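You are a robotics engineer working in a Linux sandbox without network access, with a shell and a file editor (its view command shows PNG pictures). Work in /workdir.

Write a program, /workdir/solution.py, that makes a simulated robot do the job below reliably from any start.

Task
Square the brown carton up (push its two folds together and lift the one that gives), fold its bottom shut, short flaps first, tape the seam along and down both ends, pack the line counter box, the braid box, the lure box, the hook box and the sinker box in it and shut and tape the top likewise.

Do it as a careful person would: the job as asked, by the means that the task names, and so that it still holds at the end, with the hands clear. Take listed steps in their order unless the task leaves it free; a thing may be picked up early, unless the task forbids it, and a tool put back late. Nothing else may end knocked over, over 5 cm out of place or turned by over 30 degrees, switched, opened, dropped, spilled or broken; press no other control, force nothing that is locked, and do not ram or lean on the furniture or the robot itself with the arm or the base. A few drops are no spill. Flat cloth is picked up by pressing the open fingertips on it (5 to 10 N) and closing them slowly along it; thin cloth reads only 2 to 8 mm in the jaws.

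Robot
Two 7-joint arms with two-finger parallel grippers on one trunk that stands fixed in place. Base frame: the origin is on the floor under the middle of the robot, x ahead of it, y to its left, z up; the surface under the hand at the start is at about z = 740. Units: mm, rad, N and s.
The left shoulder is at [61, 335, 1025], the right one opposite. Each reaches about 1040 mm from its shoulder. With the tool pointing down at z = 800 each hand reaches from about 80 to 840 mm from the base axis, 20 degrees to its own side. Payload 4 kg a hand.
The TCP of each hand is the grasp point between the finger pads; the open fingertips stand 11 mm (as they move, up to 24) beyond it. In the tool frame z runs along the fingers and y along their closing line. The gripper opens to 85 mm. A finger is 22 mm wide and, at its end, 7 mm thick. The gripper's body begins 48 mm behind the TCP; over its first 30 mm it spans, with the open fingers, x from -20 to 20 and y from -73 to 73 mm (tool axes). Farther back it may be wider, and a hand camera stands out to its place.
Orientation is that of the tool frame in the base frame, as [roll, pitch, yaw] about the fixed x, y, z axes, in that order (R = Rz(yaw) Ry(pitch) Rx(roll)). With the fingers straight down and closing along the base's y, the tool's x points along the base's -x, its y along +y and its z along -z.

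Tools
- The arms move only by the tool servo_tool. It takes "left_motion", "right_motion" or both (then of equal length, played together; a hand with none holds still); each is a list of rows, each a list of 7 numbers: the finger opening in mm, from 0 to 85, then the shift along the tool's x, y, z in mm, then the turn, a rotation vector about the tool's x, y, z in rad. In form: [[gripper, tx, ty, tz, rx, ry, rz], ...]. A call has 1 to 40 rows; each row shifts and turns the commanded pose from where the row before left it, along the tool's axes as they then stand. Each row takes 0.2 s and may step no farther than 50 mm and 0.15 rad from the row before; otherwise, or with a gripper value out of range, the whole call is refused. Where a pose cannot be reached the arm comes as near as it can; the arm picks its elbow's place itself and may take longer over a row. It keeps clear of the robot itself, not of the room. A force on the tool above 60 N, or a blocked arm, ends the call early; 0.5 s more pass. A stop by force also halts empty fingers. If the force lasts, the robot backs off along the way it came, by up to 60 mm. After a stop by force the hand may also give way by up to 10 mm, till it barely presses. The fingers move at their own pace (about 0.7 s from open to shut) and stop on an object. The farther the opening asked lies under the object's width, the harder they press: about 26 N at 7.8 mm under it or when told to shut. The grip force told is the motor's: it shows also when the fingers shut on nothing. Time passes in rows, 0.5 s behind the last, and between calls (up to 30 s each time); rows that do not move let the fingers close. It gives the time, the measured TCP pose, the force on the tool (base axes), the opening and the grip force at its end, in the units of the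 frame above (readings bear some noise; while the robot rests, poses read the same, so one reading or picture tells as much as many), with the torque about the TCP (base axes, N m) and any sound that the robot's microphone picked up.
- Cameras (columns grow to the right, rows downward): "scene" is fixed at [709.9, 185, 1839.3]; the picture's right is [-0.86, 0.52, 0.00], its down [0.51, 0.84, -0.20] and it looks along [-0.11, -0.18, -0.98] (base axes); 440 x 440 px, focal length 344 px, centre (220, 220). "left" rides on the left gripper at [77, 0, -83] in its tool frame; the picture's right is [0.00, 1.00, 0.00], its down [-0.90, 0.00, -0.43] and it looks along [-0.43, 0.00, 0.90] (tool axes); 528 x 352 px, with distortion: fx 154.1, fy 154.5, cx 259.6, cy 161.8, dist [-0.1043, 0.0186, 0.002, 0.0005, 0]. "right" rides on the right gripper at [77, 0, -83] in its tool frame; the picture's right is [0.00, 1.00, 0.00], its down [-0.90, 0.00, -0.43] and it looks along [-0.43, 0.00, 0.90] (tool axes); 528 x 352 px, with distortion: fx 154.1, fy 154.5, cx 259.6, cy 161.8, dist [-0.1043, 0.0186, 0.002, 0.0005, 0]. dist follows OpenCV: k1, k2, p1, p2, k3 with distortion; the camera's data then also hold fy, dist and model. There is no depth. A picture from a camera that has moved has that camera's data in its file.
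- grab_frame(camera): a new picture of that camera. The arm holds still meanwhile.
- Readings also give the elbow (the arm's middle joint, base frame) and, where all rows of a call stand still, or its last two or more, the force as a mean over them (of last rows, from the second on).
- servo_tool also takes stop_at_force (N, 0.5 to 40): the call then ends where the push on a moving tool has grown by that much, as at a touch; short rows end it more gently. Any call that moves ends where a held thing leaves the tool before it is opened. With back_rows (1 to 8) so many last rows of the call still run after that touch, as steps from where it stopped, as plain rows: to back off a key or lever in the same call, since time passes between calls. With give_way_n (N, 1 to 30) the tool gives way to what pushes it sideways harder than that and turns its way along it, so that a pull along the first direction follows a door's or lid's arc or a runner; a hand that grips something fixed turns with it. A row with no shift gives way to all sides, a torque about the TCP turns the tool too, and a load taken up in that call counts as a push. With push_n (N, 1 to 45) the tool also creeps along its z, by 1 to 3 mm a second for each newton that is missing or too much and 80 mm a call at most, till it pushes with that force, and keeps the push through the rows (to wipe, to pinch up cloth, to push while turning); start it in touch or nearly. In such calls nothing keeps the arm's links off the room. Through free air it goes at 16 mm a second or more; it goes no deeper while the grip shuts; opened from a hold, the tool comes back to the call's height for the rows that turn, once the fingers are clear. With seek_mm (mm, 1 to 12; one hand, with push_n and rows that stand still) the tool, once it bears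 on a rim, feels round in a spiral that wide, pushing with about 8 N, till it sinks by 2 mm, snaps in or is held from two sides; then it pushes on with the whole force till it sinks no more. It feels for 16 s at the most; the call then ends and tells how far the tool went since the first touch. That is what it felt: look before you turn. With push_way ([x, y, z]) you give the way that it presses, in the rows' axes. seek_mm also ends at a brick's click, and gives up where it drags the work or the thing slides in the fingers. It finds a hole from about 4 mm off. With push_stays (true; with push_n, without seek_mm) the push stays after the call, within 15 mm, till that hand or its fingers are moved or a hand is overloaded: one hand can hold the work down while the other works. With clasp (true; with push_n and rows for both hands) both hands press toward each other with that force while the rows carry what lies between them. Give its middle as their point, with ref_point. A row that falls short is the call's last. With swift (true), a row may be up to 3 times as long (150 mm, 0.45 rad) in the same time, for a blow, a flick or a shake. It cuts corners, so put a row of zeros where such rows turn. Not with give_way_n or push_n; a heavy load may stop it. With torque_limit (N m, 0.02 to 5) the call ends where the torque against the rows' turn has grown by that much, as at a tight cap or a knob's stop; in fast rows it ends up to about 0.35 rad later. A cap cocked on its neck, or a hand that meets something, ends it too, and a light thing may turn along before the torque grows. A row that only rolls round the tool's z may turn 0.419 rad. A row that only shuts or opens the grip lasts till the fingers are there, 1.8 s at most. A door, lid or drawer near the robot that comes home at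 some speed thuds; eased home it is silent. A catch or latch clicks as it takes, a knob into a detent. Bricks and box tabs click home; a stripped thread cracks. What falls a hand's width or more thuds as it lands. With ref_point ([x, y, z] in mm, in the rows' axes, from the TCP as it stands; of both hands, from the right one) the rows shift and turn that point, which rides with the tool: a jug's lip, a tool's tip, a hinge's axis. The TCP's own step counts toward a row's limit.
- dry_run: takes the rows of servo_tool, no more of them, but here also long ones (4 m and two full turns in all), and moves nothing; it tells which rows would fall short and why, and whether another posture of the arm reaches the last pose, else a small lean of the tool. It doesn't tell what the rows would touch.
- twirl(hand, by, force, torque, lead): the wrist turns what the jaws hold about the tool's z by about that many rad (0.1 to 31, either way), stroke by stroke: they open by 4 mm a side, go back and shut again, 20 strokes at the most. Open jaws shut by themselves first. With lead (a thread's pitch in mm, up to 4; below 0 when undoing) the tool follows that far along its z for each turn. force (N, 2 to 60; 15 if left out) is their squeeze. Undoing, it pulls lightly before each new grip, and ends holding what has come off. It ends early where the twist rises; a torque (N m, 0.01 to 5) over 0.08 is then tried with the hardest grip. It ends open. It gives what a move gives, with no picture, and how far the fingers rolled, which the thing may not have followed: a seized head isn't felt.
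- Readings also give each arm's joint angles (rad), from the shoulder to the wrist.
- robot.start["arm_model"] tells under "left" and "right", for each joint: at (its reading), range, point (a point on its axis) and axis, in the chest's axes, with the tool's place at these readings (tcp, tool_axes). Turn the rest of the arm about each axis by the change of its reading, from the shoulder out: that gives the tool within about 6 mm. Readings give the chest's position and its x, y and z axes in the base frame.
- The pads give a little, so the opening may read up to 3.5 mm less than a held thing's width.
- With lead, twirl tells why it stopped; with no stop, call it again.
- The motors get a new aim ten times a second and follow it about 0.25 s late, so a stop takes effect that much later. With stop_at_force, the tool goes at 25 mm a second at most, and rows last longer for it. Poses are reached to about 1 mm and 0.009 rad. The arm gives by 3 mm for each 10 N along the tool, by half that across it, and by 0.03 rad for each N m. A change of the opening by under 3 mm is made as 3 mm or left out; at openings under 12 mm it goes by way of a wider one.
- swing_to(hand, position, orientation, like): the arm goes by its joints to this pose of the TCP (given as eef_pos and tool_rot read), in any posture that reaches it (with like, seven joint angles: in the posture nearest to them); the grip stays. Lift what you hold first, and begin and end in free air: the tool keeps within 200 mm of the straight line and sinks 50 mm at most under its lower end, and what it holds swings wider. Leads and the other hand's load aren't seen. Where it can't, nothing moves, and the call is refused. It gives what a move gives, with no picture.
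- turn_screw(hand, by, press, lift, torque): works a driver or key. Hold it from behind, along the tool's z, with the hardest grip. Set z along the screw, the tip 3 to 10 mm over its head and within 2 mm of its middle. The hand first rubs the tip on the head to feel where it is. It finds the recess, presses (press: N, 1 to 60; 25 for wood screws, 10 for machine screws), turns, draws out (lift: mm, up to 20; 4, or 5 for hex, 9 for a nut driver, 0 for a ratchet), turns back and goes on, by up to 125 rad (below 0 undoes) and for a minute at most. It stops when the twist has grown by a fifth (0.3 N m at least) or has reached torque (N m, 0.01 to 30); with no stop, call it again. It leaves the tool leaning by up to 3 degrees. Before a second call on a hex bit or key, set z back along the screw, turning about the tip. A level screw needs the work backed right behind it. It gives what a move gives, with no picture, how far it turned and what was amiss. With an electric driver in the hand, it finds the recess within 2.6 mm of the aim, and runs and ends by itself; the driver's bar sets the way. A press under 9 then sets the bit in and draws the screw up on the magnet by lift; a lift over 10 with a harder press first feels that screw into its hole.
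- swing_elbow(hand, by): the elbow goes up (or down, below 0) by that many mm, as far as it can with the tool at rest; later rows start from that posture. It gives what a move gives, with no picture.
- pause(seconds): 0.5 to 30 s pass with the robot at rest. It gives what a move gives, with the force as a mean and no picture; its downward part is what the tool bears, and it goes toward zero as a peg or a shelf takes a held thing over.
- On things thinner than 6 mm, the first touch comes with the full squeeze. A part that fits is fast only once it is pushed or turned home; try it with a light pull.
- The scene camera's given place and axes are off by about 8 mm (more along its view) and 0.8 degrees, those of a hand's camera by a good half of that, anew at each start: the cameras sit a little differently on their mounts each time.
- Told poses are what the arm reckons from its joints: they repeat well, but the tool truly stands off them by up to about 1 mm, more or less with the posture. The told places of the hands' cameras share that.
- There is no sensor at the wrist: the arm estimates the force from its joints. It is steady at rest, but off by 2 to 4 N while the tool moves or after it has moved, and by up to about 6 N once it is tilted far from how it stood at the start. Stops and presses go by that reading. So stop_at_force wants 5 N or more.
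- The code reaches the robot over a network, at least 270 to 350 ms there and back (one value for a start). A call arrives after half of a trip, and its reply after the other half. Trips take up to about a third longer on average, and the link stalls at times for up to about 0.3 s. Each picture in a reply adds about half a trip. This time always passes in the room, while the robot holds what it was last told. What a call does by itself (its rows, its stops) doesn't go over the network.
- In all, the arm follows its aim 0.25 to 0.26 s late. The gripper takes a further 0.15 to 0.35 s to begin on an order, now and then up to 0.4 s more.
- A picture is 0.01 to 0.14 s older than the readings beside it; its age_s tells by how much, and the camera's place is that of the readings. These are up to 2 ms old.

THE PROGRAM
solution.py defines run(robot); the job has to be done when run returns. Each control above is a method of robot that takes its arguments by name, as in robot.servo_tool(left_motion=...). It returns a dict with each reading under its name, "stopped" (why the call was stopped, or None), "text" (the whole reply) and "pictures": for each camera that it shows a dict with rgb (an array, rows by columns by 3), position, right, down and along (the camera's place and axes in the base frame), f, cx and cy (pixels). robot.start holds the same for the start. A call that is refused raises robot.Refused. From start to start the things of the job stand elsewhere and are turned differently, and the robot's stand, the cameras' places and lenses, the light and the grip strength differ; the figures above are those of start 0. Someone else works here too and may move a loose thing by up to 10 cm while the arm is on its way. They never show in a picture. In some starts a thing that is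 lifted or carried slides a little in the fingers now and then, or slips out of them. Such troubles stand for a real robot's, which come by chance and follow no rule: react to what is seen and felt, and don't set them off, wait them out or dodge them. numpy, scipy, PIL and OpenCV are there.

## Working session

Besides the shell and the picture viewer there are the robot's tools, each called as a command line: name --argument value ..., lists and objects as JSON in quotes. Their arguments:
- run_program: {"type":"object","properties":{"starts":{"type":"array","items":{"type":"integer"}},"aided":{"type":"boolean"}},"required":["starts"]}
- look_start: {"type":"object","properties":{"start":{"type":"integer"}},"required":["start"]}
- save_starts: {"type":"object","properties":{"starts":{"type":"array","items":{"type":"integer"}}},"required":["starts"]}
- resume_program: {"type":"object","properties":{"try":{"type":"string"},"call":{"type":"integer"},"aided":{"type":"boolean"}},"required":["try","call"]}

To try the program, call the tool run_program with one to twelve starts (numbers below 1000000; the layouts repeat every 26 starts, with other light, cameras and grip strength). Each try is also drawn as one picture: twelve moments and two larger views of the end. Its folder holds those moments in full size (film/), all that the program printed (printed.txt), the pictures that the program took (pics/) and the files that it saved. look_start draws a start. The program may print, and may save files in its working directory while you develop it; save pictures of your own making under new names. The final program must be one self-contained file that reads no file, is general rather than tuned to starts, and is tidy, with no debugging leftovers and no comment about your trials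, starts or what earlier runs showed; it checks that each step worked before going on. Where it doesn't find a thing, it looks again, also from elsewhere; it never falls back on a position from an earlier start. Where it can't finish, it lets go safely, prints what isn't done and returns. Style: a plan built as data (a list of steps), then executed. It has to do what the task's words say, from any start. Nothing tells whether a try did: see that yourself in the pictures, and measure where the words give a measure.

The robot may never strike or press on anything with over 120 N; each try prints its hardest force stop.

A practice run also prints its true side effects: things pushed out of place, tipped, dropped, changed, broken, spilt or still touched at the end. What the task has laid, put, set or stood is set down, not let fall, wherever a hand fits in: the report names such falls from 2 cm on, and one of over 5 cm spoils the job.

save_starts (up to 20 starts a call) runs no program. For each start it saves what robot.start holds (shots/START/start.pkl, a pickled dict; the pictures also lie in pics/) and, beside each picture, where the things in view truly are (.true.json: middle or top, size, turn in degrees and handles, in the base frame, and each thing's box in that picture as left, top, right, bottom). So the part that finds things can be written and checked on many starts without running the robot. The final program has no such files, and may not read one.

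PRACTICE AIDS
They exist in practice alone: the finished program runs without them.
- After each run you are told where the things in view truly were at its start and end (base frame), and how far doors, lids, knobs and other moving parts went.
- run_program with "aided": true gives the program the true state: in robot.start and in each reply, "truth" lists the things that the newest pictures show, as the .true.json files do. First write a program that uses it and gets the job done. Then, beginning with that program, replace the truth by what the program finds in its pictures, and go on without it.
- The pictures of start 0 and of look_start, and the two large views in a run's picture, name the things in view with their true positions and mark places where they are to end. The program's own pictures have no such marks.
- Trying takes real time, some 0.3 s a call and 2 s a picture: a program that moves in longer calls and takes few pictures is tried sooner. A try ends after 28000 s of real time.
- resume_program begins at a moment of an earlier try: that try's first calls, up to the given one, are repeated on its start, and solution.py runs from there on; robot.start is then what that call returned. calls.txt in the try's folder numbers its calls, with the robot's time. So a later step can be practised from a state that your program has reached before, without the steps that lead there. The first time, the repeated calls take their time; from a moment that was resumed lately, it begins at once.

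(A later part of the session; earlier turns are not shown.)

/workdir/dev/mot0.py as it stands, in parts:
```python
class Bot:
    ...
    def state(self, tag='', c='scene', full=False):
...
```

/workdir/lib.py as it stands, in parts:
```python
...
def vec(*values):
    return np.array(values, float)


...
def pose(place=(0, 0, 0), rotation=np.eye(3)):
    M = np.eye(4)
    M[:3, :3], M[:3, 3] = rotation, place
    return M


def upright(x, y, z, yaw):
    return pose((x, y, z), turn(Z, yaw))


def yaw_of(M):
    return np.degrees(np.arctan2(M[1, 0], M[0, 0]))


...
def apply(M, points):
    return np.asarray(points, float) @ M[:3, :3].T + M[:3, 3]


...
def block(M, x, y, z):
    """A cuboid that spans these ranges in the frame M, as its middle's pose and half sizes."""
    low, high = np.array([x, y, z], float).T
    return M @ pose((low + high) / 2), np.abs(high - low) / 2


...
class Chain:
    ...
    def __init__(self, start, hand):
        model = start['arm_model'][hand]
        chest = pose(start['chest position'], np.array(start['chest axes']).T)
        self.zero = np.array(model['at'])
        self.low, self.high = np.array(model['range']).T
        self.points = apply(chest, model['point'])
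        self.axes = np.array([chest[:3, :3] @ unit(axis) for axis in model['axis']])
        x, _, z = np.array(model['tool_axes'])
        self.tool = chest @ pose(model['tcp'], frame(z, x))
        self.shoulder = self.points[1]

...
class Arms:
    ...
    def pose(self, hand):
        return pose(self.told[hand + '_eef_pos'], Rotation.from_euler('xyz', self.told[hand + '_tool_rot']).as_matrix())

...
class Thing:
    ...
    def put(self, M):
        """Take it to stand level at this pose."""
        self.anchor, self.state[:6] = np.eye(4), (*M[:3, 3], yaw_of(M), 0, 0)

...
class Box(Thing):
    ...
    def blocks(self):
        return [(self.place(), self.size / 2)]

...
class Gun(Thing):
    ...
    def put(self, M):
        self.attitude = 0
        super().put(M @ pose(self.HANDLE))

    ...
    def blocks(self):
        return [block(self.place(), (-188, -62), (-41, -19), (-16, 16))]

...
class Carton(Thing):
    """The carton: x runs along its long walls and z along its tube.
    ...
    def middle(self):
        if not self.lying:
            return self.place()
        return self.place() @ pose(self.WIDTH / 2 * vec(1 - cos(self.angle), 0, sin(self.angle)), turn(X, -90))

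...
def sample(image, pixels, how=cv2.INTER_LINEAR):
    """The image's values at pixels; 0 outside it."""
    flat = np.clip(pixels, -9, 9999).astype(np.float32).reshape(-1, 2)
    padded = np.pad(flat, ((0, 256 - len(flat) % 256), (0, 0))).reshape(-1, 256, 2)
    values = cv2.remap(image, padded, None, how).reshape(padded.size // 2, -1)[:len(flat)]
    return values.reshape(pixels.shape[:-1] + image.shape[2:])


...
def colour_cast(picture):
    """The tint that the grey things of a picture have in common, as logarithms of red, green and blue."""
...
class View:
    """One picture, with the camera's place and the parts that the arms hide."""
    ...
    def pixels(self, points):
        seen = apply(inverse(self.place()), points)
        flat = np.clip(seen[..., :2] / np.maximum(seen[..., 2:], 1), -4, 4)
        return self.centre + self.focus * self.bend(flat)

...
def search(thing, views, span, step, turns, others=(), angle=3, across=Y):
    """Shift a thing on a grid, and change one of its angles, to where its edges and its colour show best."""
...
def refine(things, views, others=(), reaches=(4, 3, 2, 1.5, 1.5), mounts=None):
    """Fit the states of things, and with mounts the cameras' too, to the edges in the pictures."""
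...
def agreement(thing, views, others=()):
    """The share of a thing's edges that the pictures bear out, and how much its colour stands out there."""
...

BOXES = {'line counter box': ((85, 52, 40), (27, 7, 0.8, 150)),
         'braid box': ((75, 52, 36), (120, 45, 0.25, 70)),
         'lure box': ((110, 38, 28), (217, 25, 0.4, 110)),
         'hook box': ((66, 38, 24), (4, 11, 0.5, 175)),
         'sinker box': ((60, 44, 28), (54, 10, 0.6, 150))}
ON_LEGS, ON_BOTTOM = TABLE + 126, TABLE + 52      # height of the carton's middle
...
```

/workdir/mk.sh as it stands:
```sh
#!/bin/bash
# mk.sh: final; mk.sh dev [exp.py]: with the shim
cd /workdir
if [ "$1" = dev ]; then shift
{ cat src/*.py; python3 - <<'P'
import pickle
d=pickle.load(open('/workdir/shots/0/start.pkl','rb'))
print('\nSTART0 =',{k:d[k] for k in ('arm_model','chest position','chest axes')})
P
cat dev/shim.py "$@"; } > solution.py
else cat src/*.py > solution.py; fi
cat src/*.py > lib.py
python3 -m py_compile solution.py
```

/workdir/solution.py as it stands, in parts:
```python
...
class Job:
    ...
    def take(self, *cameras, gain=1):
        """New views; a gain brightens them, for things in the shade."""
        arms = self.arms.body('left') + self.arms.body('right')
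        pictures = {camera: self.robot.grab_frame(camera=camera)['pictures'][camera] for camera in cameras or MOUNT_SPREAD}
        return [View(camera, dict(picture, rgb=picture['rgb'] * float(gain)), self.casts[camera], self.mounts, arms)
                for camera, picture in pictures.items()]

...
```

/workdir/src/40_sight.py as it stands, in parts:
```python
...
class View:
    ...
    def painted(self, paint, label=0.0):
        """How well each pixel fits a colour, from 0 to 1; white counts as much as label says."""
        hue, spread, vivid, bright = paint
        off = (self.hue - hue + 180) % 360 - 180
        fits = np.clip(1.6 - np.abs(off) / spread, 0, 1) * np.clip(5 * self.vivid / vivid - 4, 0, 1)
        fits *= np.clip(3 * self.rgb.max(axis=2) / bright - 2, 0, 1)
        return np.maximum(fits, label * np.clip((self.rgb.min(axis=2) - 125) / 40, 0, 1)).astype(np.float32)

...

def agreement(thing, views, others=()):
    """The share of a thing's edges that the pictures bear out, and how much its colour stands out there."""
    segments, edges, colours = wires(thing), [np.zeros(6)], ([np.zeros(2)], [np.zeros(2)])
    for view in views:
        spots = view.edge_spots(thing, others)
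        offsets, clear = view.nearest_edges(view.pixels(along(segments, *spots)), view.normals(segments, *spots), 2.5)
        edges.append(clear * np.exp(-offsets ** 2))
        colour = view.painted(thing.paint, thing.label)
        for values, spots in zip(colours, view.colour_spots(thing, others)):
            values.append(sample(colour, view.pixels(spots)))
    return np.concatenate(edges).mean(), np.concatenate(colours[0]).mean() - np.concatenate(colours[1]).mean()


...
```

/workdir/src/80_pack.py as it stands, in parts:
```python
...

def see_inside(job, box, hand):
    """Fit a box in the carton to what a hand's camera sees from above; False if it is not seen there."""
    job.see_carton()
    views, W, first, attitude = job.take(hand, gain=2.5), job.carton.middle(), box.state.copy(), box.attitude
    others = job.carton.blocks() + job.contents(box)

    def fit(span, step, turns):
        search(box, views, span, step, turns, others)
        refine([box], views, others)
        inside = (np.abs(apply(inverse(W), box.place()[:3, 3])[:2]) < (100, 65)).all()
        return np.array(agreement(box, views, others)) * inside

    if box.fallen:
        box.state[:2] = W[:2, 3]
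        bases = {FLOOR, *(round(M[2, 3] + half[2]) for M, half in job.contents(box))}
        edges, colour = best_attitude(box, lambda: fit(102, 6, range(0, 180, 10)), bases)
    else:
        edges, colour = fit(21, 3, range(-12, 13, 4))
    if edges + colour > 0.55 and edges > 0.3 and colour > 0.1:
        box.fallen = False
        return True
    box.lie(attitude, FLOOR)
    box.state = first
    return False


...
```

```bash
cd /workdir && cat > t_dark.py <<'E'
import sys,glob,json,pickle
from PIL import Image
from lib import *
def load(p):
    j=json.load(open(p)); j['rgb']=np.array(Image.open(p[:-5]+'.png').convert('RGB')); return j
END={1041:(711,102,-86),1043:(602,99,-87),1045:(700,150,-77),1047:(700,73,-92),1049:(676,200,-72),1051:(709,56,-97),1053:(708,68,-94),1055:(714,89,-88),1057:(723,141,-78),1059:(707,99,-86),1061:(721,71,-94),1063:(718,127,-81),
2080:(698,190,-71),2082:(710,102,-87),2084:(701,127,-81),2086:(709,162,-77),2088:(680,139,-78),2090:(711,160,-78),2092:(706,74,-92),2094:(678,125,-82),2096:(705,46,-97),2098:(699,164,-76),2100:(681,100,-87),2102:(710,92,-88)}
slot={'line counter box':(-48,-45,767),'braid box':(48,-45,765),'lure box':(-36,28,761),'hook box':(60,24,759),'sinker box':(-2,24,787)}
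NO=[block(np.eye(4),(0,1),(0,1),(0,1))]
for s in list(END)[int(sys.argv[1])::2]:
    d=glob.glob(f'runs/0[78][90]_start{s}')[0]; x,y,a=END[s]; W=upright(x,y,792,a+180)@pose(77*Y)
    P=sorted(glob.glob(d+'/pics/*t.json'),key=lambda p:int(p.split('/')[-1].split('_')[0])); J={int(p.split('/')[-1].split('_')[0]):(p,json.load(open(p))) for p in P}
    pos=lambda n:np.array(J[n][1]['position'])
    z=lambda n:pos(n)[2]
    last=[n for n in J if n+1 in J and 922<z(n)<942 and 922<z(n+1)<942 and pos(n)[1]-pos(n+1)[1]>450][-1]
    ns=[n for n in J if last-135<n<last and 1025<z(n)<1110 and np.linalg.norm(pos(n)[:2]-W[:2,3])<130]
    ns=[n for i,n in enumerate(ns) if i==len(ns)-1 or ns[i+1]-n>8][-3:]
    row=[]
    for n in ns:
        cam='left' if 'left' in J[n][0] else 'right'; p=load(J[n][0]); cast=colour_cast(load(d+f'/pics/000_{cam}.json')); mounts={cam:np.zeros(6)}
        c=Carton(); c.lying=False; c.put(W); c.state[6]=92; c.state[7:11]=0; c.state[11:]=90; c.spread[4:]=[0.5,0.5,3]+[8]*4+[0]*4
        v=View(cam,p,cast,mounts,NO); search(c,[v],36,6,range(-9,10,3)); refine([c],[v]); M=c.middle()
        floor=apply(M,[(x,y,-44) for x in range(-90,91,15) for y in range(-60,61,15)])
        dark=np.percentile(sample(v.rgb,v.pixels(floor)).max(axis=-1),25); txt='%3.0f '%dark
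        for gain in (2.5,np.clip(70/dark,2.5,4.5)):
            V=[View(cam,dict(p,rgb=p['rgb']*float(gain)),cast,mounts,NO)]
            for name,t in slot.items():
                b=Box(name,*BOXES[name]); b.state[:4]=*apply(M,vec(t[0],t[1],0))[:2],t[2],yaw_of(M)
                search(b,V,21,3,range(-12,13,4),c.blocks()); refine([b],V,c.blocks()); e,k=agreement(b,V,c.blocks())
                txt+='Y' if e+k>0.55 and e>0.3 and k>0.1 else '-'
                if name=='lure box': kk=k
            txt+='(%2.0f) '%(100*kk)
        row.append(txt)
    print(s,*row,sep='| ',flush=True)
E
export OMP_NUM_THREADS=1; (python t_dark.py 0 > /tmp/a0 2>&1 & python t_dark.py 1 > /tmp/a1 2>&1; wait); sort /tmp/a0 /tmp/a1
```

```text
1041|  28 YYY--(30) YYY--(30) |  36 YYYY-(40) YYYY-(40) |  29 YYYYY(16) YYYYY(16) 
1043|  59 YYY-Y(54) YYY-Y(54) |  53 YYYYY(29) YYYYY(29) |  49 YYYYY(32) YYYYY(32) 
1045|  40 YYY-Y(74) YYY-Y(74) |  47 YYYY-(79) YYYY-(79) |  43 YYYYY(35) YYYYY(35) 
1047|  38 YYY-Y(46) YYY-Y(46) |  55 YYYYY(52) YYYYY(52) |  58 YYYYY(16) YYYYY(16) 
1049|  25 YY---( 8) YYY--(15) |  17 YYYY-(17) YYYY-(58) |  23 YY-YY( 4) YYYYY(11) 
1051|  33 YYY--(40) YYY--(40) |  45 YYYY-(60) YYYY-(60) |  44 YYYYY(18) YYYYY(18) 
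1053|  60 YYY-Y(85) YYY-Y(85) |  57 YYYYY(80) YYYYY(80) |  54 YYYYY(14) YYYYY(14) 
1055|  33 YYY--(23) YYY--(23) |  28 YYYY-(23) YYYY-(23) |  31 YYYYY(18) YYYYY(18) 
1057|  36 YYY--(37) YYY--(37) |  25 YYYY-(27) YYYY-(31) |  26 YY-YY( 6) YY-YY( 7) 
1059|  75 YYY--(77) YYY--(77) |  74 YYYYY(64) YYYYY(64) |  67 YYYYY(31) YYYYY(31) 
1061|  31 YYY--(38) YYY--(38) |  43 YYYYY(65) YYYYY(65) |  40 YYYYY(22) YYYYY(22) 
1063|  58 YYY-Y(83) YYY-Y(83) |  64 YYYYY(74) YYYYY(74) |  42 YYYYY(29) YYYYY(29) 
2080|  40 YYY-Y(54) YYY-Y(54) |  41 YYYY-(64) YYYY-(64) |  35 YYYYY(28) YYYYY(28) 
2082|  24 YYY--(43) YYY--(52) |  23 YYYY-(24) YYYY-(37) |  26 YYYYY(16) YYYYY(18) 
2084|  57 YYY-Y(35) YYY-Y(35) |  54 YYYYY(46) YYYYY(46) |  51 Y---Y(22) Y---Y(22) 
2086|  39 YYY--(38) YYY--(38) |  48 YYYY-(25) YYYY-(25) |  32 Y-YYY(20) Y-YYY(20) 
2088|  64 YYY-Y(76) YYY-Y(76) |  65 YYYYY(80) YYYYY(80) |  52 YYYYY(34) YYYYY(34) 
2090|  32 YYY--(30) YYY--(30) |  26 YYYY-(33) YYYY-(37) |  17 YY-YY( 7) YYYYY(27) 
2092|  34 YYY--(47) YYY--(47) |  26 YYYY-(24) YYYY-(27) |  27 Y-Y-Y(30) Y-Y-Y(31) 
2094|  50 YYY-Y(70) YYY-Y(70) |  42 YYYYY(75) YYYYY(75) |  42 YYYYY(27) YYYYY(27) 
2096|  58 YYY-Y(46) YYY-Y(46) |  47 YYYY-(61) YYYY-(61) |  56 YYYYY(32) YYYYY(32) 
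2098|  41 YYY--(31) YYY--(31) |  48 YYYY-(37) YYYY-(37) |  39 YYYYY(16) YYYYY(16) 
2100|  25 YYY--(48) YYY--(56) |  25 YYYY-(46) YYYY-(57) |  21 YY-YY(10) YYYYY(21) 
2102|  23 YY---( 5) YYY--(13) |  22 YY---( 4) YYYY-(16) |  17 Y---Y(-10) YY-YY(-2) 
```

```bash
cd /workdir && grep -n "def colour_spots" -A14 src/40_sight.py; grep -n "def best_attitude" -A16 src/*.py; python - <<'E'
s=open('t_dark.py').read()
s=s.replace("for gain in (2.5,np.clip(70/dark,2.5,4.5)):","for gain in (np.clip(80/dark,2.5,4.5),):")
s=s.replace("""txt+='Y' if e+k>0.55 and e>0.3 and k>0.1 else '-'""","""b.label=0; own=agreement(b,V,c.blocks())[1]; txt+=('Y' if e+k>0.55 and e>0.3 and k>0.1 else '.')+'%-3.0f'%(100*own)""")
s=s.replace("            txt+='(%2.0f) '%(100*kk)\n","")
open('t_dark2.py','w').write(s)
E
export OMP_NUM_THREADS=1; (python t_dark2.py 0 > /tmp/a0 2>&1 & python t_dark2.py 1 > /tmp/a1 2>&1; wait); sort /tmp/a0 /tmp/a1
```

```text
140:    def colour_spots(self, thing, others=()):
141-        """Points that should show a thing's colour, and points just beside it that should not."""
142-        blocks, eye = thing.blocks(), self.place()[:3, 3]
143-        inside = np.concatenate([apply(M, FACES * half) for M, half in blocks])
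144-        beside = outline([(M, half + 8) for M, half in blocks], 5)
145-        beside = beside[np.isinf(first_hit(eye, beside - eye, [(M, half + 5) for M, half in blocks]))]
146-        return inside[self.shows(inside, blocks + list(others))], beside[self.shows(beside, others)]
147-
148-    def nearest_edges(self, pixels, normals, reach):
149-        """Along each normal: how far off the clearest edge within reach is, and how clear, from 0 to 1."""
150-        offsets = np.arange(-reach - 0.5, reach + 0.6, 0.5)
151-        spots = (pixels[:, None, None] + offsets[:, None, None] * normals[:, None, None]
152-                 + vec(-1.5, 0, 1.5)[:, None] * (normals[:, ::-1] * (1, -1))[:, None, None])
153-        steep = np.linalg.norm(sum(sample(slope, spots).mean(axis=2) * normals[:, k, None, None]
154-                                   for k, slope in enumerate(self.slopes)), axis=-1)
src/40_sight.py:272:def best_attitude(thing, fit, bases):
src/40_sight.py-273-    """Fit a thing that fell in each way in which it may lie on these heights; gives the agreement of the best."""
src/40_sight.py-274-    first, fits = thing.state.copy(), []
src/40_sight.py-275-    for attitude, base in itertools.product(range(thing.attitudes), bases):
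src/40_sight.py-276-        thing.state = first.copy()
src/40_sight.py-277-        thing.lie(attitude, base)
src/40_sight.py-278-        fits.append((fit(), attitude, base, thing.state))
src/40_sight.py-279-    marks, attitude, base, thing.state = max(fits, key=lambda entry: 2 * entry[0][0] + entry[0][1])
src/40_sight.py-280-    thing.lie(attitude, base)
src/40_sight.py-281-    return marks
src/40_sight.py-282-
src/40_sight.py-283-
src/40_sight.py-284-def border(view, carton, side, lengths, distances_off):
src/40_sight.py-285-    """Where the wood of the table ends on one side of the flat carton: a frame whose y points off the wood."""
src/40_sight.py-286-    warmth, best = np.minimum(view.warmth, 0.4), (-1, None)
src/40_sight.py-287-    off, lengthwise = np.arange(distances_off[0] - 20, distances_off[1] + 20, 2.0), np.arange(*lengths, 6.0)
src/40_sight.py-288-    for yaw in range(35, 56):
1041|  28 Y39 Y60 Y35 .0  .0  |  36 Y41 Y56 Y39 Y45 .0  |  29 Y53 Y34 Y13 Y23 Y57 
1043|  59 Y44 Y18 Y48 .0  Y0  |  53 Y36 Y25 Y4  Y59 Y0  |  49 Y7  Y38 Y14 Y64 Y47 
1045|  40 Y54 Y25 Y68 .0  Y0  |  47 Y46 Y27 Y74 Y63 .0  |  43 Y49 Y35 Y13 Y55 Y72 
1047|  38 Y66 Y4  Y44 .0  Y0  |  55 Y36 Y25 Y48 Y54 Y0  |  58 Y57 Y41 Y13 Y37 Y68 
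1049|  25 Y60 Y65 Y20 .0  .0  |  17 Y67 Y27 Y60 Y30 .-0 |  23 Y50 Y59 Y4  Y40 Y60 
1051|  33 Y41 Y38 Y39 .0  .0  |  45 Y36 Y29 Y56 Y44 .0  |  44 Y53 Y26 Y15 Y20 Y52 
1053|  60 Y22 Y63 Y74 .0  Y0  |  57 Y60 Y55 Y72 Y57 Y0  |  54 Y67 Y28 Y21 Y31 Y72 
1055|  33 Y54 Y39 Y23 .0  .0  |  28 Y67 Y34 Y26 Y26 .0  |  31 Y67 Y40 Y17 Y10 Y42 
1057|  36 Y34 Y31 Y34 .0  .0  |  25 Y41 Y38 Y35 Y51 .0  |  26 Y15 Y20 .4  Y20 Y42 
1059|  75 Y47 Y40 Y58 .0  .0  |  74 Y57 Y32 Y51 Y72 Y0  |  67 Y64 Y27 Y22 Y35 Y73 
1061|  31 Y34 Y34 Y39 .0  .0  |  43 Y38 Y34 Y60 Y60 Y0  |  40 Y54 Y18 Y30 Y7  Y45 
1063|  58 Y40 Y36 Y72 .0  Y0  |  64 Y59 Y28 Y69 Y57 Y0  |  42 Y36 Y31 Y25 Y23 Y63 
2080|  40 Y41 Y34 Y51 .0  Y0  |  41 Y69 Y21 Y66 Y52 .0  |  35 Y14 Y36 Y11 Y38 Y70 
2082|  24 Y56 Y29 Y46 .0  .-1 |  23 Y15 Y23 Y38 Y54 Y-0 |  26 Y66 Y36 Y19 Y10 Y37 
2084|  57 Y18 Y36 Y24 .0  Y0  |  54 Y62 Y20 Y41 Y62 Y0  |  51 Y16 .-6 .2  .2  Y10 
2086|  39 Y59 Y33 Y37 .0  .0  |  48 Y22 Y21 Y26 Y32 .0  |  32 Y49 .22 Y18 Y16 Y37 
2088|  64 Y21 Y67 Y64 .0  Y0  |  65 Y49 Y66 Y68 Y62 Y0  |  52 Y9  Y63 Y15 Y63 Y70 
2090|  32 Y63 Y65 Y28 .0  .0  |  26 Y69 Y44 Y44 Y46 .0  |  17 Y69 Y49 Y27 Y44 Y59 
2092|  34 Y62 Y70 Y46 .0  .0  |  26 Y44 Y58 Y30 Y54 .0  |  27 Y70 Y20 Y34 .6  Y64 
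2094|  50 Y24 Y60 Y59 .0  Y0  |  42 Y44 Y47 Y63 Y57 Y0  |  42 Y14 Y59 Y11 Y53 Y65 
2096|  58 Y57 Y60 Y41 .0  Y0  |  47 Y63 Y58 Y50 Y58 .0  |  56 Y64 Y26 Y13 Y44 Y72 
2098|  41 Y61 Y54 Y27 .0  .0  |  48 Y67 Y51 Y38 Y31 .0  |  39 Y61 Y58 Y3  Y38 Y68 
2100|  25 Y39 Y40 Y56 .0  .0  |  25 Y48 Y27 Y61 Y42 .0  |  21 Y43 Y35 Y9  Y54 Y68 
2102|  23 Y64 Y30 Y18 .0  .0  |  22 Y67 Y26 Y22 Y27 .0  |  17 Y65 Y30 Y16 Y5  Y31 
```

```bash
cd /workdir && python - <<'E'
def sub(p,old,new):
    s=open(p).read(); assert s.count(old)==1,old; open(p,'w').write(s.replace(old,new))
sub('src/40_sight.py','''def agreement(thing, views, others=()):
    """The share of a thing's edges that the pictures bear out, and how much its colour stands out there."""
''','''def agreement(thing, views, others=(), white=True):
    """The share of a thing's edges that the pictures bear out, and how much its colour and white label stand out there."""
''')
sub('src/40_sight.py','''        colour = view.painted(thing.paint, thing.label)
        for values, spots in zip(colours''','''        colour = view.painted(thing.paint, thing.label * white)
        for values, spots in zip(colours''')
sub('src/80_pack.py','''def see_inside(job, box, hand):
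''','''def view_inside(job, hand):
    """A hand's view into the carton, brightened as much as the shade on its floor calls for."""
    plain, = job.take(hand)
    floor = apply(job.carton.middle(), [(x, y, -44) for x in range(-90, 91, 15) for y in range(-60, 61, 15)])
    shade = np.percentile(sample(plain.rgb, plain.pixels(floor)).max(axis=-1), 25)
    return job.take(hand, gain=80 / np.clip(shade, 18, 32))[0]


def see_inside(job, box, hand):
''')
sub('src/80_pack.py','job.take(hand, gain=2.5), job','[view_inside(job, hand)], job')
sub('src/80_pack.py','''        return np.array(agreement(box, views, others)) * inside
''','''        own_colour = agreement(box, views, others, white=False)[1] > 0.03
        return np.array(agreement(box, views, others)) * (inside and own_colour)
''')
E
./mk.sh; grep -c START0 solution.py; diff bak/solution_080.py solution.py; awk '{ if (length($0)>m) m=length($0) } END {print m}' solution.py; python -m pyflakes solution.py 2>&1 | head -5; cp -r src bak/src_0103h
```

```text
0
335c335,340
<         """Take in the reply to a call that was to bring hands to these poses.  False if it did not."""
---
>         """Take in the reply to a call that was to bring hands to these poses.  False if it did not.
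> 
>         A stop makes the robot hold each hand where it then stands, an idle one too.
>         """
>         if reply['stopped']:
>             self.aim.update({hand: self.pose(hand) for hand in HANDS if hand not in aims})
908,909c913,914
< def agreement(thing, views, others=()):
<     """The share of a thing's edges that the pictures bear out, and how much its colour stands out there."""
---
> def agreement(thing, views, others=(), white=True):
>     """The share of a thing's edges that the pictures bear out, and how much its colour and white label stand out there."""
915c920
<         colour = view.painted(thing.paint, thing.label)
---
>         colour = view.painted(thing.paint, thing.label * white)
2126a2132,2139
> def view_inside(job, hand):
>     """A hand's view into the carton, brightened as much as the shade on its floor calls for."""
>     plain, = job.take(hand)
>     floor = apply(job.carton.middle(), [(x, y, -44) for x in range(-90, 91, 15) for y in range(-60, 61, 15)])
>     shade = np.percentile(sample(plain.rgb, plain.pixels(floor)).max(axis=-1), 25)
>     return job.take(hand, gain=80 / np.clip(shade, 18, 32))[0]
> 
> 
2130c2143
<     views, W, first, attitude = job.take(hand, gain=2.5), job.carton.middle(), box.state.copy(), box.attitude
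---
>     views, W, first, attitude = [view_inside(job, hand)], job.carton.middle(), box.state.copy(), box.attitude
2137c2150,2151
<         return np.array(agreement(box, views, others)) * inside
---
>         own_colour = agreement(box, views, others, white=False)[1] > 0.03
>         return np.array(agreement(box, views, others)) * (inside and own_colour)
144
python3.13: No module named pyflakes
```

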